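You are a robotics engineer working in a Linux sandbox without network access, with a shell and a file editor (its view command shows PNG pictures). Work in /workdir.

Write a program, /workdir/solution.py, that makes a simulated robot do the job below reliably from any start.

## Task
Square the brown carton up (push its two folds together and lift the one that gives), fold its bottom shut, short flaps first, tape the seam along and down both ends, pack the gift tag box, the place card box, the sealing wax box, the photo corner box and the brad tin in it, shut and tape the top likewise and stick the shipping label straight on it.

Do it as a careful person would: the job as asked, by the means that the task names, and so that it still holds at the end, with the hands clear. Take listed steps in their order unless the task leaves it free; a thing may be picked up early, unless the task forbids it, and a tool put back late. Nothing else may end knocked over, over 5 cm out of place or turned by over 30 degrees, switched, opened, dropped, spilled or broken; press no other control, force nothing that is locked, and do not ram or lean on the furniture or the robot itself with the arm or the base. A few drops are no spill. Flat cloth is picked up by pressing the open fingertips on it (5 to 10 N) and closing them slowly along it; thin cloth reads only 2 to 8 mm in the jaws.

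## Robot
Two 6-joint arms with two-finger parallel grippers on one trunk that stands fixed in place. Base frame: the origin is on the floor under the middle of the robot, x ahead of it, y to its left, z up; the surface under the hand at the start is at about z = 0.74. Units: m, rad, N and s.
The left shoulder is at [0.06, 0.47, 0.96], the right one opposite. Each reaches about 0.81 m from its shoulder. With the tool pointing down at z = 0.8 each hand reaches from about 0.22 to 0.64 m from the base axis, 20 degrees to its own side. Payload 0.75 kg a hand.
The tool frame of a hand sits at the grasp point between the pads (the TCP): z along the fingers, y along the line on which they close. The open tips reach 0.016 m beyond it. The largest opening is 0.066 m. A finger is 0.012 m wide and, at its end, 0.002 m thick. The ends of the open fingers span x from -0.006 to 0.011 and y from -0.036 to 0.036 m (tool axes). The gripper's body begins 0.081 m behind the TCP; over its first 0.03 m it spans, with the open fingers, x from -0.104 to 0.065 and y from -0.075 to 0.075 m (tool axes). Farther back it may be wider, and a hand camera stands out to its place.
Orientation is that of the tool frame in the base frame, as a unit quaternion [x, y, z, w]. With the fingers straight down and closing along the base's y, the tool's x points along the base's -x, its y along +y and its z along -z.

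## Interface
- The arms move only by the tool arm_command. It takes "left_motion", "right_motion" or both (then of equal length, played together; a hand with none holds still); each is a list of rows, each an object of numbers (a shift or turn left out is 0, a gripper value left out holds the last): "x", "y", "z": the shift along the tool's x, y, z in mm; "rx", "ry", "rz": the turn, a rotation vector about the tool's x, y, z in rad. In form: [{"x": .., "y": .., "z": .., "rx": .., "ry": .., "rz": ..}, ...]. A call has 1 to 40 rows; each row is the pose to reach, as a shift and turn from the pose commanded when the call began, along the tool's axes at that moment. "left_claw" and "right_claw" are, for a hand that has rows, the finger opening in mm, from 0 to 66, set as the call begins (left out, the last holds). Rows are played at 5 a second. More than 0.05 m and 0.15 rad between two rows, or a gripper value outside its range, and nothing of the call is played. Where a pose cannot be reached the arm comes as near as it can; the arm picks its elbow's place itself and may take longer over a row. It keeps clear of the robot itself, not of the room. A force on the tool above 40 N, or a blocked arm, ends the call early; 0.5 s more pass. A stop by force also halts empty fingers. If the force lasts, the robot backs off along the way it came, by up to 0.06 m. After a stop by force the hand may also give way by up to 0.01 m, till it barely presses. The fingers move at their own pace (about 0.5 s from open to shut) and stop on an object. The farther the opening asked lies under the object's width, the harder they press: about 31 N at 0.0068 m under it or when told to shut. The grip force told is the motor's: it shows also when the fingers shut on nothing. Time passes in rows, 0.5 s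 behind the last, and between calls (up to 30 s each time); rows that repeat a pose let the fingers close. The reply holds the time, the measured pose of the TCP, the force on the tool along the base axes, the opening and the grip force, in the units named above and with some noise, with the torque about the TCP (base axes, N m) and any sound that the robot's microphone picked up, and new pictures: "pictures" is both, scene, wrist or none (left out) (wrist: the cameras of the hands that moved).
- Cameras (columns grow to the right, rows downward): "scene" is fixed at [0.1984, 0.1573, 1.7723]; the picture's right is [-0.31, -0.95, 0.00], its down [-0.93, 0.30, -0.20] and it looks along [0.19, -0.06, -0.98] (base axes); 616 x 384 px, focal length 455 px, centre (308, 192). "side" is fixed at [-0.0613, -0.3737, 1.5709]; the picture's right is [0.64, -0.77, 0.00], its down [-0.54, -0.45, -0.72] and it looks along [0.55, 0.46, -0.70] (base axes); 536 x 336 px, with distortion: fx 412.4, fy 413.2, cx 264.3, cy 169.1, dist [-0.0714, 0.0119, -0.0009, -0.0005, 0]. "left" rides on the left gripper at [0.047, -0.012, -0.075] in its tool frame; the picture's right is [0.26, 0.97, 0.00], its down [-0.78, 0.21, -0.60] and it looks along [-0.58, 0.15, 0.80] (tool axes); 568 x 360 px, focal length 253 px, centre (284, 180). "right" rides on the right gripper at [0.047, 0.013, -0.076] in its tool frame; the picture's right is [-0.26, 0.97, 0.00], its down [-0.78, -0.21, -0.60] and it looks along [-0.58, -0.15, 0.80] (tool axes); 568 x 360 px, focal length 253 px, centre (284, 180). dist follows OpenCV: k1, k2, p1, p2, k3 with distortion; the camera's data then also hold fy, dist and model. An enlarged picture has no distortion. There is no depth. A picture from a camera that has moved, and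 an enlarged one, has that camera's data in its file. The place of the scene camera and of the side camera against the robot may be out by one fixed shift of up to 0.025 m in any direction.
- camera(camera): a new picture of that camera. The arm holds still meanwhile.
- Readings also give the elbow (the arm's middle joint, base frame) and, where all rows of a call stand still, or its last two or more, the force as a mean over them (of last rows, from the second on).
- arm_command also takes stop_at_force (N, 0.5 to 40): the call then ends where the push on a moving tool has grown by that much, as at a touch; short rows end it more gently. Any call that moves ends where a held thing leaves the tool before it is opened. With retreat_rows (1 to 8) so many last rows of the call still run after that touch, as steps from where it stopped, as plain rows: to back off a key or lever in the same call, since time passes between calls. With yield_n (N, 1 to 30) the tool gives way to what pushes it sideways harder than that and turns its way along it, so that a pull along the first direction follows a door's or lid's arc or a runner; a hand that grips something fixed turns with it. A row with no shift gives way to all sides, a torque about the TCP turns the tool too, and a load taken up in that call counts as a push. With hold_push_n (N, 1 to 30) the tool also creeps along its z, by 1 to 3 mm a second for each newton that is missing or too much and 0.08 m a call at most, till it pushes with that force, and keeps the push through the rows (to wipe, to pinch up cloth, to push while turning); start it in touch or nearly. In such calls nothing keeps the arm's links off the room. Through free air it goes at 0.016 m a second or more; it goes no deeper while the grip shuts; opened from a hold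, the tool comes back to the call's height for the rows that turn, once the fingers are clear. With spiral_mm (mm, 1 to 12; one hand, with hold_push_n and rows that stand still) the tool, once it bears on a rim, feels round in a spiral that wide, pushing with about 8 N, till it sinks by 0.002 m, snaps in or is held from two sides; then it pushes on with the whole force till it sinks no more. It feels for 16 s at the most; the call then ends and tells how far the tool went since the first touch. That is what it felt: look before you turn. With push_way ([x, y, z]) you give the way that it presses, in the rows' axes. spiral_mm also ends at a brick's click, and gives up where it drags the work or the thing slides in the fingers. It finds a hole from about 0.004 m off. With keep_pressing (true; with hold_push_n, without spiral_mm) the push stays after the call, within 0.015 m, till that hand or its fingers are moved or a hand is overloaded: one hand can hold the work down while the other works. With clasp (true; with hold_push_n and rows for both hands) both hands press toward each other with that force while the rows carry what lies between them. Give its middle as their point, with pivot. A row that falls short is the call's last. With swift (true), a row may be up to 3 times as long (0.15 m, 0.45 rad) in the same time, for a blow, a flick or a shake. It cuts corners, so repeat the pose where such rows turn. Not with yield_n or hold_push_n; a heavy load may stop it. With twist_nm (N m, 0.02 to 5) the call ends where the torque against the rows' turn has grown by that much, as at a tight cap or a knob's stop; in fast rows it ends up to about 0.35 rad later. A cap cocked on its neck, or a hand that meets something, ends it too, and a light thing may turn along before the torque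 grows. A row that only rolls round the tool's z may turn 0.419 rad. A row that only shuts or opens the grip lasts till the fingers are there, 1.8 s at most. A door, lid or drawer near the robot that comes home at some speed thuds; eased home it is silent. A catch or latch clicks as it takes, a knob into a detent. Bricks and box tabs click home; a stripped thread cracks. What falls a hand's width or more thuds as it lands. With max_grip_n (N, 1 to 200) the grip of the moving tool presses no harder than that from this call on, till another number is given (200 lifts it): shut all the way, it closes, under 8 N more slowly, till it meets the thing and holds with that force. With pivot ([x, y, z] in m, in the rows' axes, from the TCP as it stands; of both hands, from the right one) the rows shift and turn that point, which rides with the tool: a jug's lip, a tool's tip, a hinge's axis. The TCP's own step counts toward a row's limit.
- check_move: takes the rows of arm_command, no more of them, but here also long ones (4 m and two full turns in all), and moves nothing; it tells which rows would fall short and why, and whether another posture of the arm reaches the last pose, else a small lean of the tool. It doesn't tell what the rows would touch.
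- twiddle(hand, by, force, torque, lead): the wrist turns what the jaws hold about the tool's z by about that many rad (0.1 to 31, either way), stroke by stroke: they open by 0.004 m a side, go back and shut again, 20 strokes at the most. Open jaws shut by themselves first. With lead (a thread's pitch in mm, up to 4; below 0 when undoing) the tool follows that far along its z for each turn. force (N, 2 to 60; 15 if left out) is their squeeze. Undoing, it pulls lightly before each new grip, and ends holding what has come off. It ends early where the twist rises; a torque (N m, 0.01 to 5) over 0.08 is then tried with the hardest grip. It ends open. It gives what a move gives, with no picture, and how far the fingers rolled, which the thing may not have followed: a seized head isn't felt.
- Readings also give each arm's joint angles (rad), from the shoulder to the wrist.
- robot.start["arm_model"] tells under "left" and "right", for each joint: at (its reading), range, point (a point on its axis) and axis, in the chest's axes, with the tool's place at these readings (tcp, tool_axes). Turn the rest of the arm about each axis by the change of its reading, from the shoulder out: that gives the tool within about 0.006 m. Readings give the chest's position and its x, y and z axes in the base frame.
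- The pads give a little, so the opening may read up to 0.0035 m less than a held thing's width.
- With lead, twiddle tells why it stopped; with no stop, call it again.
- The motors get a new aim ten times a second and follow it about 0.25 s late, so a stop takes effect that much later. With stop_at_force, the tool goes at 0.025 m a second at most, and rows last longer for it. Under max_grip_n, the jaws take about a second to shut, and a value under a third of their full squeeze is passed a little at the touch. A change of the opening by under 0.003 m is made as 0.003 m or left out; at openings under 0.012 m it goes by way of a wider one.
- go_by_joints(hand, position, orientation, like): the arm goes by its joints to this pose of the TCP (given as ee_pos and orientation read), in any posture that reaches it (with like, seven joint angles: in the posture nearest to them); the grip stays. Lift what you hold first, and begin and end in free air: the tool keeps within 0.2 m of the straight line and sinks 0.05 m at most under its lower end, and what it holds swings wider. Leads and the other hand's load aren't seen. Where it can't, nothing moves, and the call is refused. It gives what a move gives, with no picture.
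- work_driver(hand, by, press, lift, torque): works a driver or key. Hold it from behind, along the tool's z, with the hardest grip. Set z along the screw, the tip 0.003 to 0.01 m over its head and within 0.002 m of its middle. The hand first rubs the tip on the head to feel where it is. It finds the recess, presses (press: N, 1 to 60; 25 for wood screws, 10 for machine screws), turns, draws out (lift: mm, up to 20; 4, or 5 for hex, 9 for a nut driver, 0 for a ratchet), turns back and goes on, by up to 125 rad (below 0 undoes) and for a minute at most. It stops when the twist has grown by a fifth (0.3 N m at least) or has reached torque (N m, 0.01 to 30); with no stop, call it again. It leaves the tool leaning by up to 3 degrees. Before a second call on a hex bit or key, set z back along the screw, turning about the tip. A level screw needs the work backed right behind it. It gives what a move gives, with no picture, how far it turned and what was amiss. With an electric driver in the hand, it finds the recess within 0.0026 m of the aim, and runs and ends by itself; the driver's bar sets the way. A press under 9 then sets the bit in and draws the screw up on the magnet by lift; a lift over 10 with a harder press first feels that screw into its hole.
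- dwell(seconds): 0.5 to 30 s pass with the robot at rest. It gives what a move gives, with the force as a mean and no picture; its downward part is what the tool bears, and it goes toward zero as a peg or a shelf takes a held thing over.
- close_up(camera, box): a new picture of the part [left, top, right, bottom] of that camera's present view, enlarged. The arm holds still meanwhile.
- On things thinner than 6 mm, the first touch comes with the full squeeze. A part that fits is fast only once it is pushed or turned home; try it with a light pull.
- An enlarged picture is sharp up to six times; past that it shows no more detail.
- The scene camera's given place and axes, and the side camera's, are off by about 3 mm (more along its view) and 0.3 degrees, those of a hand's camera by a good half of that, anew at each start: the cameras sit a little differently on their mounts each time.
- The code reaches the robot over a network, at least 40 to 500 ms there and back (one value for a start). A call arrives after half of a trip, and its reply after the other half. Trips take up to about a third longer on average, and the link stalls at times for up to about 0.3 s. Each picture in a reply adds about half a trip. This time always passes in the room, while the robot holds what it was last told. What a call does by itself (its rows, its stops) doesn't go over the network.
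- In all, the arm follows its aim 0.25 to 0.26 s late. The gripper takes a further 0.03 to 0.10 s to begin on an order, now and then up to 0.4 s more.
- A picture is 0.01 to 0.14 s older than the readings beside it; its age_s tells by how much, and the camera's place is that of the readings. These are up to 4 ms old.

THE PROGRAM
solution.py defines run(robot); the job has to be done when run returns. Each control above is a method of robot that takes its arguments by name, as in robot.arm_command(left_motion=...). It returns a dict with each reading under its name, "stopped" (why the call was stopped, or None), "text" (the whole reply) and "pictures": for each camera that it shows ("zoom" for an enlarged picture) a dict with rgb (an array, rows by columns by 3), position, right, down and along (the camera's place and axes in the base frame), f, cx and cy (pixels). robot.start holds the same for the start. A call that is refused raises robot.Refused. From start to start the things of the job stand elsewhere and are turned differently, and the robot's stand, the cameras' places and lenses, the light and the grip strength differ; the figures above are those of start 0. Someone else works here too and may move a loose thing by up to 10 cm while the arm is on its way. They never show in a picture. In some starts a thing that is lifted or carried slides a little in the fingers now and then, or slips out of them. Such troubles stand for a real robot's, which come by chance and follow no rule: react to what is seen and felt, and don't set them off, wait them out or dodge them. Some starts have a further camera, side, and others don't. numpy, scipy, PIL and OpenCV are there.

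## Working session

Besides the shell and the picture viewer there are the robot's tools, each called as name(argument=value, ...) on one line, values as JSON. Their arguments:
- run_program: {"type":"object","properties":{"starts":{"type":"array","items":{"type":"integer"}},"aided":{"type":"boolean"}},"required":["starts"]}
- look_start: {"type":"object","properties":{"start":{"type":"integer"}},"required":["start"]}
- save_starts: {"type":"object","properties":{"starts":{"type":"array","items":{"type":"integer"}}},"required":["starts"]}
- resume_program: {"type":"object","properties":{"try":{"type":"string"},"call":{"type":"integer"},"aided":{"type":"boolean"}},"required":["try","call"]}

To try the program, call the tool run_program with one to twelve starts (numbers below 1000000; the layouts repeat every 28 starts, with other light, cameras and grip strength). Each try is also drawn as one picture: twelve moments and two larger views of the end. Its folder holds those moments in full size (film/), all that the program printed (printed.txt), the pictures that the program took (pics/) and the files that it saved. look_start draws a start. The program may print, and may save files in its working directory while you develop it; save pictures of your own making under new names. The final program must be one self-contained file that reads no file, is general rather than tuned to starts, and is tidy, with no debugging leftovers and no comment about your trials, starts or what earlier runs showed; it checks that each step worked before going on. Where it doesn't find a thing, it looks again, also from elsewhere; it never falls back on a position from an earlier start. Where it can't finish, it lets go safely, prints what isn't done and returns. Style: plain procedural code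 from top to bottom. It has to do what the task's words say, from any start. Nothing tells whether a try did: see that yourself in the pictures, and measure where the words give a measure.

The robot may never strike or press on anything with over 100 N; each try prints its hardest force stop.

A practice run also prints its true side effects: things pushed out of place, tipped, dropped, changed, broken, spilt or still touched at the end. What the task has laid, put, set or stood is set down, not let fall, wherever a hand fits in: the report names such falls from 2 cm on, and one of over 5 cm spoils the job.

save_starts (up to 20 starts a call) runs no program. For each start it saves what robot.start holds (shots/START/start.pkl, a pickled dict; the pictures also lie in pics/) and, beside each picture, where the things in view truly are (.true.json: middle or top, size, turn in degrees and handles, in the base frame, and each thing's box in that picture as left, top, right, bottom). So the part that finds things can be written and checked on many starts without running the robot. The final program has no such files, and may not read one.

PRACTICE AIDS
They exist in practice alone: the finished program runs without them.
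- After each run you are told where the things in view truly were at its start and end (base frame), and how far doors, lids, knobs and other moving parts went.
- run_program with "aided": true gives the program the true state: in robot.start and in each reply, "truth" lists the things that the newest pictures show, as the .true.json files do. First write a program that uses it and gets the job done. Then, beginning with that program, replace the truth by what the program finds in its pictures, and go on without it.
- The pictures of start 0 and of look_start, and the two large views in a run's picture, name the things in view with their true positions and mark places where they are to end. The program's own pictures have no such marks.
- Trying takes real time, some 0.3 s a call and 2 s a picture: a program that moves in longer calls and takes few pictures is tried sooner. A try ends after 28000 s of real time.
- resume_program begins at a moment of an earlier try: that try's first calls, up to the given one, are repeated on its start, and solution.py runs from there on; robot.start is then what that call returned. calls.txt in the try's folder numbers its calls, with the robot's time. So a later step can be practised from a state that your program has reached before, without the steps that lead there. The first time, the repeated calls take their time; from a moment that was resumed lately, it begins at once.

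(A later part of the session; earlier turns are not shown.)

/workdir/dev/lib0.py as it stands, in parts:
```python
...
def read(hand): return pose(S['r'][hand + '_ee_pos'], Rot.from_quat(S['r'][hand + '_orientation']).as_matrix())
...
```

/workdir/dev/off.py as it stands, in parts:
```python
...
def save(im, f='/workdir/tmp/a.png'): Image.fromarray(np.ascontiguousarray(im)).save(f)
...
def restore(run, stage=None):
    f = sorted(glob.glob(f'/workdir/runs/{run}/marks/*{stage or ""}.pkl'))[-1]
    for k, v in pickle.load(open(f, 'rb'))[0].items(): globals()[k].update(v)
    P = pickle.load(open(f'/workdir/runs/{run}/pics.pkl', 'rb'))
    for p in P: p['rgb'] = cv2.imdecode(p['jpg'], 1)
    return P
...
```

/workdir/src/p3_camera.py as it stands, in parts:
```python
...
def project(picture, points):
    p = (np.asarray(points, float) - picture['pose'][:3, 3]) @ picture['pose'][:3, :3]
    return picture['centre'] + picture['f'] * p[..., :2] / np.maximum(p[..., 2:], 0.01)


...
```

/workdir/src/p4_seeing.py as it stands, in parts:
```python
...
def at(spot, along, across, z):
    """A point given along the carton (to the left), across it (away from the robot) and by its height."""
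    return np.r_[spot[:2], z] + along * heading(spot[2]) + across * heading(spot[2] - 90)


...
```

```bash
cd /workdir; cat src/p7_taping.py
```

```text
# ------------------------------------------------------------------ the tape gun

# The gun's frame sits in its roller: x runs up the handle, y toward the roll and z along the roller.
GUN = {}        # how it sits in the hand, and where it lay
GUN_GRIP = inverse(tip(np.array([0.18, 0.033, 0.026]), frame(Z, -X)))
GUN_BODY = np.vstack([disc(0, 0, 0.0125, (-0.029, 0.029)), disc(0.106, 0.06, 0.053, (-0.029, 0.022)),
                      corners((0.2, 0.25, 0.297), (0.022, 0.044), (-0.012, 0.012))])
GUN_WEIGHT, GUN_CENTRE, SHOULDER_TORQUE = 4.2, np.array([0.133, 0.045, 0]), 15.0
# With the forearm level, the wrist swings from the posture that picks the gun up to the one that tapes.
CARRY = np.array([[0.38, 0.22, 1.44, 1.57, bend, -1.57] for bend in (1.5, 0.45, -0.45)])
# The roller's way, as (along the seam, over the top, lean of the handle).
TO_WALL = [(-0.18, 0.04, -15), (-0.15, -0.01, -60), (-0.143, -0.037, -60), (-0.135, -0.035, -60)]
UP_WALL = [(-0.126, -0.034, -60), (-0.126, -0.015, -63), (-0.126, 0.035, -63)]
TO_TOP = [(-0.11, 0.035, 5), (-0.11, 0.0125, 5)]
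ALONG_TOP = [(-0.04, 0.0125, 5), (0.04, 0.0125, 5)]
TEAR_OFF = [(0.03, 0.055, 0), (-0.065, 0.06, 0)]


def rolling(spot, stations, grip):
    """The tool poses that put the gun's roller at these stations."""
    a, n = heading(spot[2]), heading(spot[2] - 90)
    return [pose(on_top(spot, along - 0.003, 0, up), frame(n, Z * np.cos(lean * DEG) + a * np.sin(lean * DEG))) @ inverse(grip)
            for along, up, lean in stations]


def lying_gun(spot):
    return placed(spot, GUN_MIDDLE) @ pose([0.106, -0.06, 0], np.diag([-1, 1, -1]))


def holding(spot):
    """The left hand's open fingers keep both long flaps down, at the end that the strip runs toward."""
    return tip(on_top(spot, 0.09, 0, 0.002), tool(spot[2] + 180, 52))


def gun_spare(path, skip):
    """How much the right arm has to spare on this joint path with the gun in its hand: in joints, strength and room."""
    poses = [forward('right', q) for q in path]
    strain = 0
    for q, T in zip(path, poses):
        lever = apply(T @ GUN_GRIP, GUN_CENTRE) - SHOULDER['right']
        strain = max(strain, abs(torques('right', q)[0][1]) + GUN_WEIGHT * lever @ heading(q[0] / DEG))
    body = np.vstack([apply(T @ GUN_GRIP, GUN_BODY) for T in poses])
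    return [min(slack(q - ARM['right']['offset']) for q in path) - 0.04, np.abs(path[:, 4]).min() - 0.15, 0.1 * (SHOULDER_TORQUE - strain),
            8 * room('right', poses, 0.022, skip), 8 * clearance(body, skip + ('table',))]


def taping_path(spot):
    way = rolling(spot, TO_WALL + UP_WALL + TO_TOP + ALONG_TOP + TEAR_OFF, gripped([4, 0, 5, 3]))
    path = [min(postures('right', T), key=lambda q: q[4], default=None) for T in way]
    return None if any(q is None for q in path) else np.array(path)


def taping_spare(spot):
    """What there is to spare in all the steps that are done with the carton at this spot."""
    path = taping_path(spot)
    if path is None:
        return [-1]
    skip = ('carton',)
    grasping = apply(lying_gun(SPOT['tape gun']) @ inverse(GUN_GRIP), hand_points('right', 0.05))
    return (gun_spare(path, ('carton', 'tape gun')) + [2 * (spot[0] - STATE['mat'][0] + 0.17), 0.3 - 0.02 * abs(spot[2] - 133)]
            + [4 * clearance(disc(*spot[:2], 0.137, (0.745,)), ('table', 'carton')) - 0.02]
            + [5 * distance(grasping, spot, LENGTH / 2, BREADTH / 2, 1) - 0.03]
            + [max(spare(hand, way[:2] + way[-3:], 0.066, skip) for way in crease_ways(spot, hand)[::2]) for hand in SIDE]
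            + [spare(hand, long_flap_way(spot, hand, (95,)), 0, skip) for hand in SIDE]
            + [max(spare(hand, way[1:], 0, skip) for way in swinging_ways(hand, spot, spot - 95 * Z, spot[2], LENGTH / 2)[1:3])
               for hand in SIDE]
            + [spare('left', [T], 0.066, skip) for T in (holding(spot), drag_way([spot])[1])])


def plan_taping():
    """Choose where the carton is shut and taped."""
    starts = [(x, y, turn) for x in (0.36, 0.39, 0.42) for y in (-0.07, -0.03, 0.01, 0.05) for turn in (128, 138)]
    PLACE['taping'] = best_plan(taping_spare, starts, [0.02, 0.02, 6])


def raising(spot, askew, pull, sideways, turn):
    """The gun is stood up on its front end, which is drawn along the table only while the gun is fairly flat."""
    lying, grasp, foot = lying_gun(spot), inverse(GUN_GRIP)[:3, 3], 0.029 * Z

    def axes(t):
        return rot(Z, (askew + turn * t * t) * DEG) @ rot(heading(spot[2] + 90 - sideways), 78 * t * DEG) @ lying[:3, :3]

    first, last = (apply(lying, grasp) - pull * t * heading(spot[2]) + axes(t) @ (foot - grasp) for t in (0, 1))
    way = []
    for t in np.linspace(0, 1, 16):
        p = first + (last - first) * min(1, 1.8 * t) - axes(t) @ foot
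        way.append(pose(np.r_[p[:2], TABLE - 0.001 - (GUN_BODY @ axes(t)[2]).min()], axes(t)))
    return [shifted(way[0], 0.08 * Z)] + way + [shifted(way[-1], 0.07 * Z)]


def plan_raising(spot, grip):
    """The right arm's joint path from over the lying gun to where the gun hangs from the hand."""
    def path_of(x, step=1.0):
        way = [T @ inverse(grip) for T in raising(spot, *x)]
        start = nearest('right', way[0], np.array([0.4, 0.4, 1.8, 0, 1, -2.7]))
        return [start] + [trace({'right': nearest('right', a, start)}, {'right': [b]}, step, 1)['right'] for a, b in zip(way, way[1:])]

    def margins(x):
        try:
            path = np.vstack(path_of(x))
        except Failed:
            return [-1]
        path = np.vstack([path, np.linspace(path[-1], CARRY[0], 6)])
        return gun_spare(path, ('tape gun',)) + [0.2 - 0.006 * abs(x[0]), 0.4 - 2 * x[1]]

    starts = [(askew, pull, 20, turn) for askew in (0, -12) for pull in (-0.02, 0.02, 0.06) for turn in (-20, -40, -60)]
    return path_of(best_plan(margins, starts, [5, 0.02, 12, 12]), 0.015)


def bear(weight):
    """The right arm takes over so much of the gun's weight."""
    grip = gripped(GUN['seat'])
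    ARM['right']['load'] = (apply(grip, GUN_CENTRE) * (weight == GUN_WEIGHT), weight * Z)
    ARM['right']['held'] = apply(grip, GUN_BODY) if weight else np.zeros((0, 3))


def gripped(x):
    """The gun's frame in the hand's, if it has pitched and twisted by x[:2] degrees and slid by x[2:] mm."""
    return pose([x[2] / 1000, 0, x[3] / 1000], rot(Z, x[1] * DEG) @ rot(Y, -x[0] * DEG)) @ GUN_GRIP


def gun_parts(picture, T):
    """The blue handle and hub, the orange roll and the shiny side plate, which may show any colour; nearer ones last."""
    eye = apply(inverse(T), picture['pose'][:3, 3])
    handle = np.vstack([corners((0.172, 0.29), (0.022, 0.044), (-0.0145, 0.0145)), corners((0.167, 0.294), (0.026, 0.04), (-0.01, 0.01))])
    parts = [(2, disc(0.106, 0.06, 0.053, (-0.024, 0.024))), (1, disc(0.106, 0.06, 0.035, (0.024 * np.sign(eye[2]),)))]
    parts.insert(2 * int(eye[0] > 0.16), (1, handle))
    if eye[2] > 0.027:
        parts.append((3, np.vstack([disc(0, 0, 0.015, (0.027,)), disc(0.106, 0.06, 0.03, (0.027,)), corners((0.19,), (0.02, 0.046), (0.027,))])))
    return [(number, apply(T, points)) for number, points in parts]


def fit_grip(pictures, T, guess):
    clues = [[clue(picture, names) for names in ('blue', 'orange wood')] for picture in pictures]
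    for picture, fields in zip(pictures, clues):
        image = paint(picture, gun_parts(picture, T @ gripped(guess)))
        for number, weight in enumerate((1, 0.4)):
            fields[number] = fields[number] * weight / (np.count_nonzero(image == number + 1) + 2000)

    def score(x):
        seen = sum(agreement(picture, gun_parts(picture, T @ gripped(x)), fields)[0] for picture, fields in zip(pictures, clues))
        return seen - 0.002 * np.sum(((x - [guess[0], 0, guess[2], guess[3]]) / [15, 1.5, 10, 4]) ** 2)

    x = max((climb(score, guess + [pitch, 0, 0, 0], [4, 1, 4, 2], 2) for pitch in (0, 10)), key=score)
    x = minimize(lambda y: -score(y), x, method='Nelder-Mead', options=dict(initial_simplex=x + 2 * np.eye(5, 4), maxfev=150)).x
    return x, score(x)


def see_grip():
    """See how the gun sits in the hand."""
    T = actual('right')
    if not 0.012 < width('right') < 0.032:
        raise Failed('the tape gun has left the hand')
    GUN['seat'] = fit_grip([take('right'), look_at(apply(T @ gripped(GUN['seat']), GUN_BODY), 0.04)], T, GUN['seat'])[0] * [1, 0, 1, 1]
    bear(GUN_WEIGHT)


def pick_gun():
    for _ in range(5):
        look_for('tape gun')
        over, down, *up, away = plan_raising(SPOT['tape gun'], GUN_GRIP)
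        travel('right', over)
        jaws(right=0.05)
        if still_in_view('tape gun', 'right'):
            play({'right': down})
            settle('right')
            jaws(right=0)
            if 0.018 < width('right') < 0.027:
                break
            jaws(right=0.05)
            play({'right': np.vstack([down[::-1], over])})
        park('right')
    else:
        raise Failed('the tape gun could not be picked up')
    if 'place' not in GUN or apart(SPOT['tape gun'], GUN['left at']) > 0.02:
        GUN['place'] = SPOT['tape gun']
    GUN['seat'] = np.array([0., 0, 4, 2])
    del BLOCKS['tape gun']
    bear(3)
    play({'right': np.vstack(up)})
    bear(GUN_WEIGHT)
    play({'right': away})
    for q in CARRY:
        hop('right', q)


def put_gun_back():
    over, down, *up, away = plan_raising(GUN['place'], gripped(GUN['seat']))
    travel('right', CARRY[2])
    for q in CARRY[1], CARRY[0], away[-1]:
        hop('right', q)
    play({'right': away[::-1]})
    bear(3)
    play({'right': np.vstack([down[-1], *up])[::-1]})
    bear(0)
    jaws(right=0.05)
    play({'right': np.vstack([down[::-1], over])})
    remember('tape gun', GUN['place'])
    park('right')
    look_for('tape gun')
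    GUN['left at'] = SPOT['tape gun']


# ------------------------------------------------------------------ taping

def press(hand, T, force):
    """Come down on the carton at this pose and stay there, pressing."""
    go(0.015, **{hand: shifted(T, 0.018 * Z)})
    push(hand, -Z)
    go(0.01, **{hand: T})
    push(hand, -force * Z)
    go(hold=2, **{hand: T})


def roll(stations, step, force=(0, 0, 0)):
    """Take the gun's roller through these stations, pressing with this force."""
    grip = gripped(GUN['seat'])
    push('right', force, grip[:3, 3])
    go(step, right=rolling(SPOT['carton'], stations, grip))


def run_tape():
    """One strip, up the right-hand end wall and along most of the seam, while the left hand holds the carton."""
    for _ in range(3):
        approach('left', [shifted(holding(SPOT['carton']), up * Z) for up in (0.1, 0)], 0.066)
        if still_there():
            break
    spot, a = SPOT['carton'], heading(SPOT['carton'][2])
    press('left', holding(spot), 12)
    expect_carton(STATE['stance'], spot, [90] * 4)
    travel('right', taping_path(spot)[0])
    roll(TO_WALL[:2], 0.03)
    see_grip()
    roll(TO_WALL[2:], 0.008)
    settle('right')
    for force in (3, 4, 5):
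        roll(UP_WALL[:1], 0.004, force * a)
    watch()
    roll(UP_WALL[1:], 0.005, 4.5 * a)
    roll(TO_TOP[:1], 0.01)
    see_grip()
    roll(TO_TOP[1:], 0.005)
    roll(ALONG_TOP, 0.008, -6 * Z)
    roll(TEAR_OFF, 0.01)
    see_grip()
    travel('right', CARRY[2])
    rise('left', by=0.06)
    park('left')


def taped_share(picture, places):
    """At what share of these places, each (along, up), the tape shows: it is much less blue than the card beside it."""
    blue = colours(picture)[1]

    def tone(acrosses):
        return np.array([sample(picture, blue, [on_top(SPOT['carton'], along, across, up) for across in acrosses], np.nan) for along, up in places])

    return np.mean(np.median(tone((-0.007, -0.004, 0.004, 0.007)), 1) < np.median(tone((-0.055, -0.045, 0.045, 0.055)), 1) - 0.17)


def strip_holds():
    """Look at the strip: on the seam with the scene camera, on the end wall with the right hand's."""
    spot = see_carton()
    seam = taped_share(look_at(around(spot, 0.13, 0.91), 0), [(along, 0) for along in np.arange(-0.105, 0.02, 0.01)])
    views = [[tip(on_top(spot, 0.0003 * turn - 0.16, -0.0007 * turn, 0.03), tool(spot[2] - turn, tilt))]
             for turn in (0, 25, 50) for tilt in (25, 10)]
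    approach('right', choose('right', views, 0.066), 0.066)
    wall = taped_share(take('right'), [(-LENGTH / 2, up) for up in np.arange(-0.032, -0.007, 0.004)])
    park('right')
    return seam > 0.9 and wall > 0.8


def lay_strip():
    for _ in range(3):
        pick_gun()
        run_tape()
        put_gun_back()
        if strip_holds():
            return
    raise Failed('the tape does not hold')


def turn_round():
    swing_to(PLACE['taping'] - [0, 0, 180])
    expect_carton(STATE['stance'], SPOT['carton'][:3] + [0, 0, 180])
```

```bash
cd /workdir; cat src/p8_packing.py src/p9_run.py dev/dbg.py; cat lg sh; ls tmp/extra.py; ls runs | tail -5
```

```text
# ------------------------------------------------------------------ packing

# The things are stacked in the middle, where the short flaps don't reach when they are creased. For each: its place along
# and across the carton, the height of its underside when let go, how far from its middle it is held, and the hand's tilt.
STACK = {'place card box': (-0.031, 0.01, 0.76, 0.027, 18), 'gift tag box': (0.03, 0.012, 0.76, 0.025, 18),
         'sealing wax box': (0, 0.003, 0.782, 0.028, 10), 'photo corner box': (0, -0.022, 0.805, 0.02, 0),
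         'brad tin': (0, 0.035, 0.805, 0, 0)}
GRIP_DEPTH, OVER_FLAPS = 0.012, 0.945


def picking_way(name):
    """The left hand comes down on a thing and lifts it higher than the carton's flaps."""
    spot, (length, breadth, height, _), (off, tilt) = SPOT[name], ITEMS[name], STACK[name][3:]
    turns = (0, -25, 25, -50, 50, -75, 75) if length == breadth else spot[2] + np.array([0, -180, 180])
    ways = [[tip(np.r_[spot[:2], z + height - GRIP_DEPTH] + off * heading(turn), tool(turn, tilt))
             for z in (TRAY_FLOOR + 0.08, TRAY_FLOOR, OVER_FLAPS)] for turn in sorted(turns, key=abs)]
    return choose('left', ways, min(0.066, breadth + 0.016), (name, 'tray', 'table'), 0.04)


def packing_way(spot, name):
    """The left hand lowers a thing into the carton, shifts it to its place and sets it down."""
    along, across, z, off, tilt = STACK[name]
    return [tip(at(spot, shift, across + off, level + ITEMS[name][2] - GRIP_DEPTH), tool(spot[2] - 90, tilt))
            for shift, level in ((0, OVER_FLAPS), (0, z + 0.03), (along, z + 0.022), (along, z))]


def make_room(names):
    """See that the carton stands where the left hand reaches into it, but is not in its way at the things."""
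    picking = np.vstack([apply(picking_way(name)[1], hand_points('left', 0.066)) for name in names])

    def margins(spot):
        return ([ease('left', packing_way(spot, name)[::3])[0] for name in names]
                + [4 * floor_room(spot), 2 * (spot[0] - STATE['mat'][0] + 0.18), 0.25 - 0.005 * abs(spot[2] - 90),
                   5 * distance(picking, spot, LENGTH / 2, BREADTH / 2, 0.915) - 0.02, spare('left', drag_way([spot]), 0.04, ('carton',))])

    if min(margins(SPOT['carton'][:3])) < 0.03:
        starts = [(x, SPOT['tray'][1] - y, 90) for x in (0.36, 0.4) for y in (0.26, 0.29, 0.32, 0.36)]
        drag_to(best_plan(margins, starts, [0.02, 0.02, 6]))


def holds(name):
    return abs(width('left') - ITEMS[name][1] + 0.001) < 0.005


def pack_one(name):
    """Put one thing into the carton. Tells whether it got there."""
    breadth = ITEMS[name][1]
    over, down, up = way = picking_way(name)
    approach('left', way, min(0.066, breadth + 0.016))
    if not still_in_view(name, 'left'):
        return False
    go(0.015, left=down)
    settle('left')
    jaws(left=0)
    if holds(name):
        go(0.02, left=up)
    if not holds(name):
        jaws(left=0.066)
        go(left=up)
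        return False
    del BLOCKS[name]
    ARM['left']['held'] = apply(inverse(down) @ placed(SPOT[name]), shape_of(name)[0][0][1])
    see_carton()
    over, *down = way = packing_way(SPOT['carton'], name)
    approach('left', way)
    if holds(name):
        go(0.015, left=down)
        settle('left')
    packed = holds(name)
    ARM['left']['held'] = np.zeros((0, 3))
    jaws(left=min(0.066, breadth + 0.008))
    go(0.02, left=way[-2::-1] if packed else over)
    return packed


def pack():
    left = list(STACK)
    for _ in range(len(left) + 6):
        park()
        look_for(left[0])
        make_room(left)
        if pack_one(left[0]):
            left.pop(0)
        if not left:
            park()
            return see_carton()
    raise Failed(f'the {left[0]} could not be packed')


# ------------------------------------------------------------------ the label

def pinching(spot, z, turn, tilt, roll=0, back=0.0):
    """The right hand's fingertips above and below the near right corner of a label at this spot and height."""
    forth = heading(spot[2] + turn)
    return tip(apply(placed(spot, z), [-0.048, -0.022, 0]) - back * forth, tool(spot[2] + turn, tilt, roll - 90))


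def label_place(spot):
    return np.r_[at(spot, 0, -0.015, 0)[:2], spot[2] - 180]


def laying_way(spot, turn):
    """The label's hanging end touches first, and the rest is rolled down after it."""
    return [pinching(label_place(spot), on_top(spot, 0, 0, up)[2], turn, 65, roll, back) for up, roll, back in
            ((0.11, 0, 0), (0.08, -25, 0), (0.045, -20, 0), (0.025, -10, 0), (0.008, 0, 0), (0.012, 0, 0.05), (0.1, 0, 0.06))]


def dab(spot, along, across):
    """The left hand's fingertips on the label."""
    return tip(on_top(spot, along, across - 0.015, 0.002), tool(spot[2] + 146, 40))


def peel_label():
    """Take the label off its feeder. Gives the angle between the fingers and the label's length."""
    for _ in range(4):
        look_for('label')
        spot = SPOT['label']
        drawn = np.r_[spot[:2] + 0.02 * heading(spot[2])[:2], spot[2]]
        ways = {(turn, tilt): [pinching(place, LABEL_HEIGHT + up, turn, tilt, 0, back) for place, up, back in
                               ((spot, 0.1, 0.05), (spot, 0, 0.04), (spot, 0, 0), (spot, 0.02, 0), (drawn, 0.06, 0), (drawn, 0.2, 0))]
                for turn in (65, 75, 85) for tilt in (70, 65, 60, 55)}
        way = choose('right', ways.values(), 0.02, ('feeder',), 0.05)
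        approach('right', way, 0.02)
        go(0.02, right=way[1])
        settle('right')
        before = SPOT['label']
        look_for('label', reach=0.03, swing=8)
        if apart(SPOT['label'], before) < 0.008:
            go(0.008, right=way[2])
            settle('right')
            jaws(right=0)
            go(0.01, right=way[3:])
            peek(apply(actual('right'), [[0, 0, 0.05]]), 'held', 0.1)
            show(take('right'), None, 'held')
            return next(turn for (turn, _), option in ways.items() if option is way)
        go(right=way[0])
        park('right')
    raise Failed('the label could not be taken')


def stick_label():
    turn = peel_label()
    spot = see_carton()
    over, *down, out, away = way = laying_way(spot, turn)
    approach('right', way)
    go(0.02, right=down[0])
    settle('right')
    peek(on_top(spot, 0, 0, 0.05), 'over', 0.1)
    show(take('right'), None, 'over')
    go(0.006, right=down[1:])
    hold = dab(spot, -0.025, 0.015)
    approach('left', [shifted(hold, 0.06 * Z + 0.04 * Y), hold], 0)
    press('left', hold, 8)
    peek(on_top(spot, 0, 0, 0.05), 'pressed', 0.1)
    jaws(right=0.012)
    go(0.005, right=out)
    go(right=away)
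    park('right')
    rise('left', by=0.02)
    for along, across in [(0, 0)] + [(along, across) for along in (-0.022, 0.022, -0.046, 0.046) for across in (0.026, -0.026)]:
        press('left', dab(spot, along, across), 6)
        rise('left', by=0.02)
    rise('left', by=0.06)
    park()
    spot = see_carton()
    seen, match = find('stuck label', look_at(around(spot, 0.12, 0.85), 0), label_place(spot), 0.04, 16)
    if match < 0.3 or abs(seen[2] - label_place(spot)[2]) > 5:
        raise Failed('the label is not straight on the carton')


# ------------------------------------------------------------------ the job

STEPS = [(calibrate, 'calibrating'), (look_round, 'finding the things'), (square_up, 'squaring the carton up'),
         (stand_on_top, 'standing it on its top'), (fold_shut, 'folding its bottom shut'), (lay_strip, 'taping its bottom from one end'),
         (turn_round, 'turning it round'), (lay_strip, 'taping its bottom from the other end'), (stand_upright, 'standing it upright'),
         (pack, 'packing it'), (fold_shut, 'folding its top shut'), (lay_strip, 'taping its top from one end'),
         (turn_round, 'turning it round'), (lay_strip, 'taping its top from the other end'), (stick_label, 'sticking the label on')]


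def run(robot):
    begin(robot)
    for number, (step, _) in enumerate(STEPS):
        try:
            step()
        except (Failed, robot.Refused) as why:
            print(f'Stopped: {why}. Not done: ' + ', '.join(name for _, name in STEPS[number:]))
            return


# ================================================================== development overlay
import pickle, os, glob, time, traceback, json
from PIL import Image
np.set_printoptions(precision=3, suppress=True, linewidth=220, legacy='1.25')
DEV = dict(calls=0, truth={}, pics=[], shows=[], t0=time.time(), stage='')
_call, _take, _fit_carton, _find, _play, _hop = call, take, fit_carton, find, play, hop
def clock(): return STATE['readings'].get('clock', 0)
def log(*a):
    with open('log.txt', 'a') as f: print('%4.0f' % clock(), *a, file=f)
    if a[0] in ('FAILED', 'DONE'): print(*a)
def call(control, **k):
    DEV['calls'] += 1
    try: r = _call(control, **k)
    except STATE['robot'].Refused as e:
        DEV['calls'] -= 1; log('REFUSED', control, k.get('hand'), str(e)[:150], np.round(joints(k.get('hand', 'right')), 2), np.round(k.get('like', []), 2)); raise
    for t in r.get('truth') or []: DEV['truth'][t['name']] = dict(t, when=DEV['calls'])
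    if r.get('stopped'): log('STOP', control, r['stopped'][:75], *[f"{h[0]} {np.round(apply(actual(h), FINGERTIP) * 1000).astype(int)} F{np.round(r[h + '_wrist_force']).astype(int)}" for h in SIDE])
    elif 'short by' in r.get('text', ''): log('SHORT', [s for s in r['text'].split('\n') if 'short by' in s][0][:110])
    for s in r.get('text', '').split('\n'):
        if s.startswith('heard'): log(s[:70])
    return r
def take(name, box=None):
    p = _take(name, box); p['n'] = len(DEV['pics']); DEV['last'] = p
    DEV['pics'].append(dict({k: v for k, v in p.items() if k != 'rgb'}, jpg=cv2.imencode('.webp', p['rgb'], [cv2.IMWRITE_WEBP_QUALITY, 98])[1], stage=DEV['stage'], clock=clock(), tools={h: actual(h) for h in SIDE}, spots=dict(SPOT)))
    return p
def show(p, parts, text):
    im = p['rgb'].copy()
    if parts:
        L = paint(p, parts); im[cv2.dilate(L, np.ones((2, 2), np.uint8)) != cv2.erode(L, np.ones((2, 2), np.uint8))] = (255, 0, 255)
    cv2.putText(im, f"{p.get('n')} t{clock():.0f} {text}", (4, 22), 0, 0.7, (255, 255, 0), 2)
    DEV['shows'].append(1); Image.fromarray(im).save('show_%03d.jpg' % len(DEV['shows']), quality=88)
def fresh(name):
    t = DEV['truth'].get(name); return t if t and t['when'] >= DEV['calls'] - 1 else None
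def flaps():
    return {n.split()[2][0] + n.split()[3][0]: round(t['now']) for n, t in DEV['truth'].items() if n.endswith(('flap', 'left wall')) and fresh(n) and abs(t.get('now', 0)) > 3}
def fit_carton(pictures, stance, guess, reach, swing):
    x, m, tot = _fit_carton(pictures, stance, guess, reach, swing); t = fresh('brown carton')
    log('carton', pictures[0]['n'], stance, np.round(x[:2] * 1000).astype(int), np.round(x[2], 1), np.round(x[3:]).astype(int), 'm%.2f' % m, 'd', np.round((x - guess)[:2] * 1000).astype(int), flaps() or '')
    show(pictures[0], carton_parts(stance, x), stance); return x, m, tot
def find(name, picture, guess, reach=0.0, swing=0):
    s, m = _find(name, picture, guess, reach, swing)
    if reach < 0.1 or m < 0.45 or DEV['stage'] != 'look_round' or name in ITEMS:
        if DEV['stage'] != 'look_round' or m < 0.45 or name in ('tape gun', 'label', 'tray'):
            log(name, picture['camera'], picture['n'], np.round(s[:2] * 1000).astype(int), np.round(s[2], 1), 'm%.2f' % m)
            show(picture, [(k, apply(placed(s), q)) for k, q in shape_of(name)[0]], name)
    return s, m
def play(paths, hold=0, **o):
    _play(paths, hold, **o)
    with open('moves.txt', 'a') as f:
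        for h in paths: print('%6.1f' % clock(), DEV['calls'], h[0], np.round(apply(aim(h), FINGERTIP) * 1000).astype(int), 'err', np.round((apply(actual(h), FINGERTIP) - apply(aim(h), FINGERTIP)) * 1000, 1), 'push', np.round(ARM[h]['push'][1], 0), 'F', np.round(STATE['readings'][h + '_wrist_force']), 'w%.1f' % (width(h) * 1000), file=f)
def true_gun():
    t = DEV['truth'].get('blue tape gun')
    if not t or t['when'] < DEV['calls'] - 3: return None
    T = inverse(actual('right')); c, h = [apply(T, p) for p in (t['centre'], t['handles'][0])]
    f = lambda x: np.r_[apply(gripped(x), [0.1405, 0.0505, 0]) - c, apply(gripped(x), [0.235, 0.033, 0]) - h]
    from scipy.optimize import least_squares
    return least_squares(f, np.zeros(4)).x
_see_grip, _taped_share = see_grip, taped_share
def grip_log(tag):
    x = true_gun(); T = actual('right'); c = SPOT['carton']; F = inverse(pose(on_top(c, 0, 0, 0), rot(Z, c[2] * DEG)))
    log(tag, 'F%.0f' % STATE['readings']['right_grip_force'], 'seat', np.round(GUN['seat'], 1), 'w%.1f' % (width('right') * 1000), 'roller', np.round(apply(F, (T @ gripped(GUN['seat']))[:3, 3]) * 1000).astype(int), *([] if x is None else ['true', np.round(x, 1), np.round(apply(F, (T @ gripped(x))[:3, 3]) * 1000).astype(int)]))
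    return x
def see_grip():
    _see_grip(); x = grip_log('grip %d' % (len(DEV['pics']) - 2)); p = DEV['last']; show(p, gun_parts(p, actual('right') @ gripped(GUN['seat'])), 'gun')
    if x is not None: DEV['pics'][-2].update(truth=x, width=width('right'))
def watch():
    if DEV['truth']: show(look_at(apply(actual('right') @ gripped(GUN['seat']), GUN_BODY), 0.02), None, 'watch')
    grip_log('watch')
def taped_share(p, places):
    v = _taped_share(p, places); log('taped', p['camera'], p['n'], '%.2f' % v)
    show(p, [(1, np.array([on_top(SPOT['carton'], a, c, u) for a, u in (places[0], places[-1]) for c in (-0.024, 0.024)]))], 'tape %.2f' % v); return v
def peek(points, text='', margin=0.03): show(look_at(np.atleast_2d(points), margin), None, text)
KEEP = ['STATE', 'ARM', 'BLOCKS', 'CAMERA', 'MOUNT', 'SPOT', 'PLACE'] + [n for n in ('GUN', 'PACKED') if n in globals()]
def mark(name):
    robot = STATE.pop('robot'); os.makedirs('marks', exist_ok=True)
    for c in CAMERA.values():
        if 'whole' in c: c['whole'].pop('shares', None)
    STATE['readings'].pop('pictures', None)
    pickle.dump(({k: globals()[k] for k in KEEP}, DEV['calls']), open(f'marks/{clock():07.1f}_{name}.pkl', 'wb')); STATE['robot'] = robot
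    log('MARK', name, 'call', DEV['calls'], 'real %.0f' % (time.time() - DEV['t0']))
def run(robot):
    begin(robot); first = 0; names = [s.__name__ for s, _ in STEPS]; names = [n + (str(names[:i].count(n) + 1) if n in names[:i] else '') for i, n in enumerate(names)]
    if robot.start.get('clock', 1) > 0:
        f = [f for f in glob.glob(f'/workdir/runs/{RESUME[0]}/marks/*_{RESUME[1]}.pkl')][0]; saved, DEV['calls'] = pickle.load(open(f, 'rb'))
        DEV['calls'] -= RESUME[0] == '107_start17'
        for k, v in saved.items(): globals()[k].update(v)
        STATE['robot'] = robot; first = names.index(RESUME[1]) if RESUME[1] in names else 5 if RESUME[1] == 'tape_seam' else int(saved['STATE'].get('next', 4)); log('resumed', f, robot.start.get('clock'))
    try:
        if 'experiment' in globals(): return experiment()
        for (step, _), name in zip(STEPS[first:], names[first:]):
            DEV['stage'] = name
            if name == UNTIL: break
            if name != 'calibrate': mark(name)
            step()
            if step.__name__ == 'calibrate': log('offsets', *[np.round(ARM[h]['offset'] / DEG, 1) for h in SIDE], 'mat', STATE['mat'])
        else: DEV['stage'] = 'end'; STATE['next'] = len(STEPS)
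        mark(DEV['stage'])
        log('DONE')
    except (Failed, robot.Refused) as why:
        log('FAILED', DEV['stage'], str(why)[:80], [f'{f.name}:{f.lineno}' for f in traceback.extract_tb(why.__traceback__)][1:])
    finally:
        pickle.dump(DEV['pics'], open('pics.pkl', 'wb'))
#!/bin/bash
# ./lg run [from-pattern] : compact log
cd /workdir; sed -n "/${2:-.}/,\$p" runs/$1*/log.txt | grep -v "heard: rip\|m0\.[89][0-9]$\|m1.00$" | cut -c1-${3:-170}
#!/usr/bin/env python3
"./sh run [first [last [cols [width]]]] : montage of show_*.jpg -> tmp/a.png"
import sys, glob, numpy as np, cv2
a = sys.argv[1:]; ims = []
for r in a[0].split(','):
    f = sorted(glob.glob(f'/workdir/runs/{r}*/show_*.jpg')); ims += f[int(a[1]) if len(a) > 1 else 0:(int(a[2]) or None) if len(a) > 2 else None]
cols = int(a[3]) if len(a) > 3 else 4; w = int(a[4]) if len(a) > 4 else 380
ims = [cv2.resize(cv2.imread(f), (w, int(w * .625)), interpolation=cv2.INTER_AREA) for f in ims]; print(len(ims)); ims += [ims[0] * 0] * (-len(ims) % cols)
cv2.imwrite('/workdir/tmp/a.png', np.vstack([np.hstack(ims[k:k + cols]) for k in range(0, len(ims), cols)]))
104_start17
105_start17
106_start17
107_start17
108_start17ls: cannot access 'tmp/extra.py': No such file or directory
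```

```bash
cd /workdir; ./lg 108 "MARK fold_shut2" 200; grep -n "" runs/108_start17/moves.txt | tail -24 | cut -c1-150; ls runs/108_start17/ | tail -12; ls runs/108_start17/film
```

```text
 779 MARK fold_shut2 call 483 real 240
 790 carton 55 upright [399  70] 92.6 [92 -2 -1 -4  4] m0.57 d [0 0] {'lw': 88, 'fb': 90, 'rb': 90}
 804 carton 56 upright [409  12] 134.3 [92  7  0 -2  0] m0.57 d [-1  3] 
 813 carton 57 upright [409  11] 134.3 [91  5  0 -1  0] m0.56 d [ 0 -1] {'lb': 90, 'lw': 87, 'rb': 90}
 824 STOP arm_command stopped in row 1 (left hand): the held thing left the tool; the commanded p l [350 101 811] F[ 3 -4  0] r [510 -35 818] F[8 6 2]
 825 STOP go_by_joints stopped (left hand): the held thing left the tool; the commanded pose is no l [349 102 811] F[ 2 -1  2] r [510 -35 818] F[0 2 1]
 829 SHORT right hand out of reach, approached as far as the arm can: row 1 (row 1: the arm can't take that pose from thi
 840 carton 58 upright [411   8] 134.3 [90 -5 90 -1 90] m0.68 d [ 2 -2] 
 846 carton 59 upright [411  10] 133.8 [92 -4 90 -2 90] m0.68 d [0 2] {'lw': 88, 'fb': 90, 'bb': 90, 'lt': 82, 'rt': 94}
 852 STOP arm_command stopped in row 17 (right hand): the force on the tool passed its limit at 4 l [472  55 891] F[-3  2  0] r [374  -2 874] F[-2  2  0]
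 853 FAILED fold_shut2 stopped in row 17 (right hand): the force on the tool passed its limit at 40 N ( ['fold_shut:1454', 'fold_long_flaps:1439', 'go:433', 'play:1982', 'play:391', 'carry_on:404']
165: 814.6 500 r [552 -84 880] err [-1.7  0.4 -0.1] push [0. 0. 0.] F [3. 2. 6.] w65.4
166: 818.4 501 l [348 103 812] err [ 3.7 -1.7  4.6] push [0. 0. 0.] F [ 6. -7.  3.] w66.0
167: 818.4 501 r [510 -41 812] err [0.5 3.6 6.6] push [0. 0. 0.] F [3. 4. 8.] w65.7
168: 819.2 502 l [348 103 812] err [-1.   1.7 -0.8] push [0. 0. 0.] F [ 4. -5.  6.] w66.0
169: 819.2 502 r [510 -41 812] err [-1.8 -0.2 -2.9] push [0. 0. 0.] F [1. 3. 6.] w65.7
170: 820.0 503 l [348 103 812] err [ 0.2  1.2 -0.6] push [0. 0. 0.] F [-5. 10.  3.] w65.7
171: 820.0 503 r [510 -41 812] err [-2.1 -0.5 -1.8] push [0. 0. 0.] F [-4. -0. -4.] w66.0
172: 820.7 504 r [510 -41 812] err [0.8 0.8 1.3] push [0. 0. 0.] F [-2. -0. -4.] w66.0
173: 822.5 505 l [348 103 812] err [ 1.2 -0.9 -0.2] push [0. 0. 0.] F [ 3. -3.  5.] w17.0
174: 822.5 505 r [510 -41 812] err [-2.1  8.   6.4] push [0. 0. 0.] F [ 1.  6. -0.] w21.4
175: 827.2 510 l [348 103 812] err [ 1.3 -0.6  0.7] push [0. 0. 0.] F [  8. -12.  -3.] w11.8
176: 827.2 510 r [510 -41 812] err [-0.2  6.6  6.6] push [0. 0. 0.] F [2. 4. 8.] w21.1
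177: 827.2 510 l [348 103 812] err [ 1.3 -0.6  0.7] push [0. 0. 0.] F [  8. -12.  -3.] w11.8
178: 827.2 510 r [510 -41 812] err [-0.2  6.6  6.6] push [0. 0. 0.] F [2. 4. 8.] w21.1
179: 831.2 514 l [348 103 812] err [ 0.1 -0.2  0. ] push [0. 0. 0.] F [-0.  2.  0.] w66.0
180: 831.2 514 r [510 -41 812] err [-1.9  2.1 -0.2] push [0. 0. 0.] F [0. 1. 4.] w66.0
181: 831.2 514 l [348 103 812] err [ 0.1 -0.2  0. ] push [0. 0. 0.] F [-0.  2.  0.] w66.0
182: 831.2 514 r [510 -41 812] err [-1.9  2.1 -0.2] push [0. 0. 0.] F [0. 1. 4.] w66.0
183: 833.4 515 l [348 103 951] err [ 0.4 -0.4  0.3] push [0. 0. 0.] F [-0. -1. -6.] w66.0
184: 833.4 515 r [510 -41 950] err [1.1 0.5 1.2] push [0. 0. 0.] F [-0. -1. -8.] w66.0
185: 846.1 522 l [497  92 961] err [ 0.3 -0.7 -0.6] push [0. 0. 0.] F [-18.   8.  -2.] w0.0
186: 846.1 522 r [325 -75 960] err [-1.   1.  -3.1] push [0. 0. 0.] F [4. 0. 4.] w0.0
187: 847.9 524 l [482  78 899] err [ 0.2  0.7 -3.1] push [0. 0. 0.] F [ 2. -0.  4.] w0.0
188: 847.9 524 r [339 -61 898] err [-2.7 -0.4 -3.5] push [0. 0. 0.] F [-2. -4.  4.] w0.0
show_047.jpg
show_048.jpg
show_049.jpg
show_050.jpg
show_051.jpg
show_052.jpg
show_053.jpg
show_054.jpg
show_055.jpg
show_056.jpg
show_057.jpg
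solution.py
00_273s.png
01_303s.png
02_339s.png
03_377s.png
04_420s.png
05_468s.png
06_520s.png
07_578s.png
08_644s.png
09_715s.png
10_797s.png
11_853s.png
```

```bash
cd /workdir; ./sh 108 -6 0 3 520
```

```text
6
```

View /workdir/tmp/a.png

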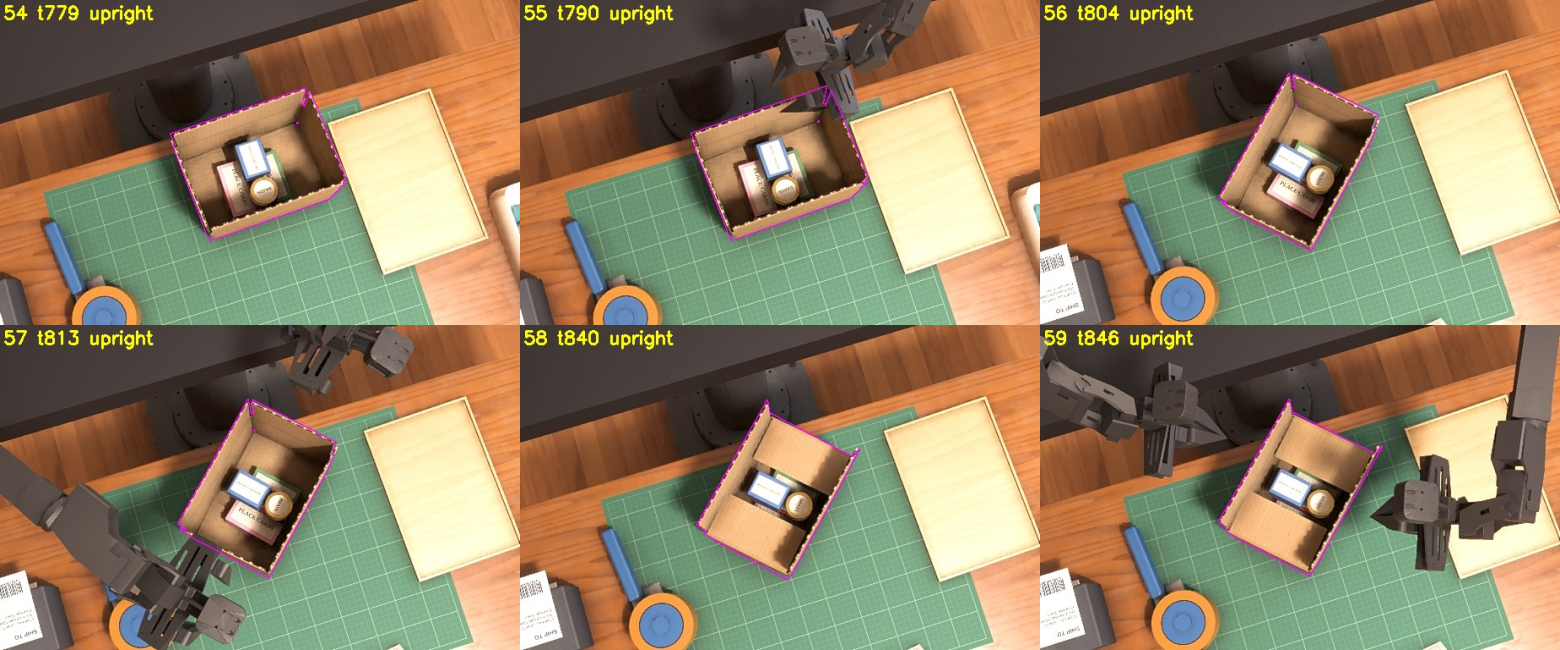

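```bash
cd /workdir; ls runs/108_start17/ | grep -v show_; ls runs/108_start17/pics | tail -5; cat dev/off.py; cat tmp/v.py; cat dev/lay.py
```

```text
calls.txt
film
film.png
log.txt
marks
moves.txt
pics
pics.pkl
printed.txt
solution.py
556_zoom.png
577_zoom.json
577_zoom.png
581_zoom.json
581_zoom.png
import sys, pickle, glob, time
from PIL import Image
for _f in sorted(glob.glob('/workdir/src/p*.py')): exec(compile(open(_f).read(), _f, 'exec'))
np.set_printoptions(precision=4, suppress=True, linewidth=200)
for h in SIDE: ARM[h] = dict(offset=np.zeros(6), q=HOME.copy(), way=np.zeros(6), bias=np.zeros(6), lag=LAG.copy(), seen=[], load=NO_FORCE, push=NO_FORCE, held=np.zeros((0, 3)), opening=0.066)
DBG = False
def conv(name, shot, q=None):
    p = dict(camera=name, rgb=shot['rgb'], f=shot['f'], centre=np.array([shot['cx'], shot['cy']]) - 0.5, told=pose(shot['position'], frame(shot['along'], np.asarray(shot['right']))), joints=q)
    CAMERA.setdefault(name, dict(error=np.eye(4), balance=None)); p['pose'] = camera_pose(p); return p
def save(im, f='/workdir/tmp/a.png'): Image.fromarray(np.ascontiguousarray(im)).save(f)
def tile(ims, cols, w=380):
    ims = [cv2.resize(i, (w, int(w * 0.625)), interpolation=cv2.INTER_AREA) for i in ims]; ims += [ims[0] * 0] * (-len(ims) % cols)
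    return np.vstack([np.hstack(ims[k:k + cols]) for k in range(0, len(ims), cols)])
def calib(run, views=None, verbose=True):
    CAMERA.clear()
    for h in SIDE: ARM[h]['offset'] = np.zeros(6); MOUNT[h] = np.eye(4)
    d = pickle.load(open(run + '/data.pkl', 'rb')); t = time.time()
    P = {k: conv('scene', d[k]) for k in ('scene', 'mat', 'gun', 'tray')}; CAMERA['scene']['whole'] = P['scene']
    V = [conv(h, s, q) for i, (h, q, s) in enumerate(d['views']) if views is None or i % 6 in views]
    balance_on_mat([P['mat']])
    for h in SIDE: balance_on_mat([v for v in V if v['camera'] == h])
    mat = find_mat(P['scene'])
    for v in V + [P['mat']]: v['marks'] = grid_marks(v)
    R = {h: calibrate_arm(h, [v for v in V if v['camera'] == h], mat) for h in SIDE}
    grid = join_arms({h: R[h][0] for h in SIDE}); s = calibrate_scene(P['mat'], V, mat, grid)
    for p in P.values(): p['pose'] = camera_pose(p)
    if verbose:
        print(run[5:], 'L', np.round(ARM['left']['offset'] / DEG, 1), 'R', np.round(ARM['right']['offset'] / DEG, 1), 'grid', np.round(grid % 0.05 * 1000, 1), 'apart', np.round(wrap(R['left'][0] - R['right'][0], .05) * 1000), 'scene', np.round((P['mat']['pose'] - P['mat']['told'])[:3, 3] * 1000), round(s, 2), 'good', [int(R[h][1]) for h in SIDE], 't%.0f' % (time.time() - t))
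    return d, P, V, grid
def rect(p, z, x0, x1, y0, y1, res=0.0005, grid=0.02):
    xs = np.arange(x1, x0, -res); ys = np.arange(y1, y0, -res)
    u = project(p, corners(xs, ys, (z,))).reshape(len(xs), len(ys), 2).astype(np.float32)
    im = cv2.remap(p['rgb'], u[..., 0], u[..., 1], cv2.INTER_CUBIC)
    for x in np.arange(np.ceil(x0 / grid) * grid, x1, grid) if grid else []:
        r = int(round((x1 - x) / res)); im[r:r + 1, ::5] = (255, 255, 0); cv2.putText(im, f'{x:.2f}', (0, r), 0, 0.35, (255, 255, 0))
    for y in np.arange(np.ceil(y0 / grid) * grid, y1, grid) if grid else []:
        c = int(round((y1 - y) / res)); im[::5, c:c + 1] = (255, 255, 0); cv2.putText(im, f'{y:.2f}', (c, 10), 0, 0.3, (255, 255, 0))
    return im
def restore(run, stage=None):
    f = sorted(glob.glob(f'/workdir/runs/{run}/marks/*{stage or ""}.pkl'))[-1]
    for k, v in pickle.load(open(f, 'rb'))[0].items(): globals()[k].update(v)
    P = pickle.load(open(f'/workdir/runs/{run}/pics.pkl', 'rb'))
    for p in P: p['rgb'] = cv2.imdecode(p['jpg'], 1)
    return P
def outline(p, parts, im=None, c=(255, 0, 255)):
    im = p['rgb'].copy() if im is None else im; L = paint(p, parts); im[cv2.dilate(L, np.ones((2, 2), np.uint8)) != cv2.erode(L, np.ones((2, 2), np.uint8))] = c; return im
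exec(open('/workdir/dev/off.py').read())
P=restore(sys.argv[1]); ids=[int(a) for a in sys.argv[2].split(',')]
save(tile([P[i]['rgb'] for i in ids],int(sys.argv[3]) if len(sys.argv)>3 else 2,int(sys.argv[4]) if len(sys.argv)>4 else 700))
exec(open('/workdir/dev/off.py').read())
import json
def truth(i):
    D={}
    for f in glob.glob(f'/workdir/shots/{i}/pics/*.true.json'):
        d=json.load(open(f)); D.update({t['name']:t for t in (d if isinstance(d,list) else d['things'])})
    return D
def layout(i):
    "fill SPOT/BLOCKS from the truth of a saved start"
    D=truth(i); BLOCKS.clear(); SPOT.clear(); PLACE.clear(); STATE['taped']=False
    BLOCKS['table'] = [((0.9, 0, 0), 0.8, 2.0, TABLE)]
    BLOCKS['trunk'] = [((-0.2, 0, 0), 0.37, 0.62, 0.833)] + [((*s[:2], 0), 0.075, 0.075, 1.0) for s in SHOULDER.values()]
    if 'order tray' not in D:
        c=np.mean([D[n]['centre'] for n in ITEMS if n in D],0); D['order tray']=dict(centre=c,yaw=0)
    if 'blue tape gun' not in D:
        c=D['order tray']['centre']; r=np.random.RandomState(i); D['blue tape gun']=dict(yaw=r.uniform(-15,15),handles=[[c[0]-0.085+r.uniform(-.02,.02),c[1]-0.615+r.uniform(-.015,.015),0.769]])
    g=D['blue tape gun']; h=np.array(g['handles'][0]); R=frame(-Z,-heading(g['yaw'])); remember('tape gun',np.r_[(h+R@[0.106-0.235,0.06-0.033,0])[:2],g['yaw']])
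    t=D['order tray']; remember('tray',np.r_[t['centre'][:2],wrap(t['yaw'],90)])
    l=D.get('shipping label')
    if l: remember('label',np.r_[l['centre'][:2],wrap(l['yaw']+90*(l['size'][1]>l['size'][0]),180)])
    for n in ITEMS:
        if n in D: remember(n,np.r_[D[n]['centre'][:2],wrap(D[n]['yaw']+90*(D[n]['size'][1]>D[n]['size'][0]),180)])
    CAMERA.clear(); s=pickle.load(open(f'/workdir/shots/{i}/start.pkl','rb')); p=conv('scene',s['pictures']['scene']); balance_on_mat([p]); CAMERA['scene']['whole']=p
    STATE['mat']=np.array([0.475+0.05*round((t['centre'][0]-0.435)/0.05),t['centre'][1]-0.345]); find_leaflet()
    for h in SIDE: ARM[h]['q']=HOME.copy()
    return D
```

```bash
cd /workdir; cat > tmp/q1.py <<'E'
exec(open('/workdir/dev/off.py').read())
P=restore('108_start17')
ims=[]
for i in (54,57):
    p=P[i]; s=p['spots']['carton'] if i==57 else np.array([0.399,0.070,92.6])
    if i==57: s=np.array([0.409,0.011,134.3])
    for z in (0.778,0.828):
        al=np.arange(0.13,-0.13,-0.0005); ac=np.arange(0.09,-0.09,-0.0005)
        pts=np.array([[at(s,a,c,z) for a in al] for c in ac]); u=project(p,pts).astype(np.float32)
        im=cv2.remap(p['rgb'],u[...,0],u[...,1],cv2.INTER_CUBIC)
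        for a in np.arange(-0.12,0.121,0.02): im[::4,int((0.13-a)/0.0005)]=(255,255,0) if abs(a)>1e-6 else (255,0,0)
        for c in np.arange(-0.08,0.081,0.02): im[int((0.09-c)/0.0005),::4]=(255,255,0) if abs(c)>1e-6 else (255,0,0)
        ims.append(im)
save(np.vstack([np.hstack(ims[:2]),np.hstack(ims[2:])]))
E
python3 tmp/q1.py; grep -n " l " runs/108_start17/moves.txt | sed -n 100,150p | cut -c1-120
```

```text
162: 812.9 498 l [289 164 950] err [ 0.4  0.  -0.4] push [0. 0. 0.] F [-3.  4. -2.] w65.7
164: 814.6 500 l [306 146 881] err [0.4 2.  0.4] push [0. 0. 0.] F [-1.  0.  3.] w65.7
166: 818.4 501 l [348 103 812] err [ 3.7 -1.7  4.6] push [0. 0. 0.] F [ 6. -7.  3.] w66.0
168: 819.2 502 l [348 103 812] err [-1.   1.7 -0.8] push [0. 0. 0.] F [ 4. -5.  6.] w66.0
170: 820.0 503 l [348 103 812] err [ 0.2  1.2 -0.6] push [0. 0. 0.] F [-5. 10.  3.] w65.7
173: 822.5 505 l [348 103 812] err [ 1.2 -0.9 -0.2] push [0. 0. 0.] F [ 3. -3.  5.] w17.0
175: 827.2 510 l [348 103 812] err [ 1.3 -0.6  0.7] push [0. 0. 0.] F [  8. -12.  -3.] w11.8
177: 827.2 510 l [348 103 812] err [ 1.3 -0.6  0.7] push [0. 0. 0.] F [  8. -12.  -3.] w11.8
179: 831.2 514 l [348 103 812] err [ 0.1 -0.2  0. ] push [0. 0. 0.] F [-0.  2.  0.] w66.0
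181: 831.2 514 l [348 103 812] err [ 0.1 -0.2  0. ] push [0. 0. 0.] F [-0.  2.  0.] w66.0
183: 833.4 515 l [348 103 951] err [ 0.4 -0.4  0.3] push [0. 0. 0.] F [-0. -1. -6.] w66.0
185: 846.1 522 l [497  92 961] err [ 0.3 -0.7 -0.6] push [0. 0. 0.] F [-18.   8.  -2.] w0.0
187: 847.9 524 l [482  78 899] err [ 0.2  0.7 -3.1] push [0. 0. 0.] F [ 2. -0.  4.] w0.0
```

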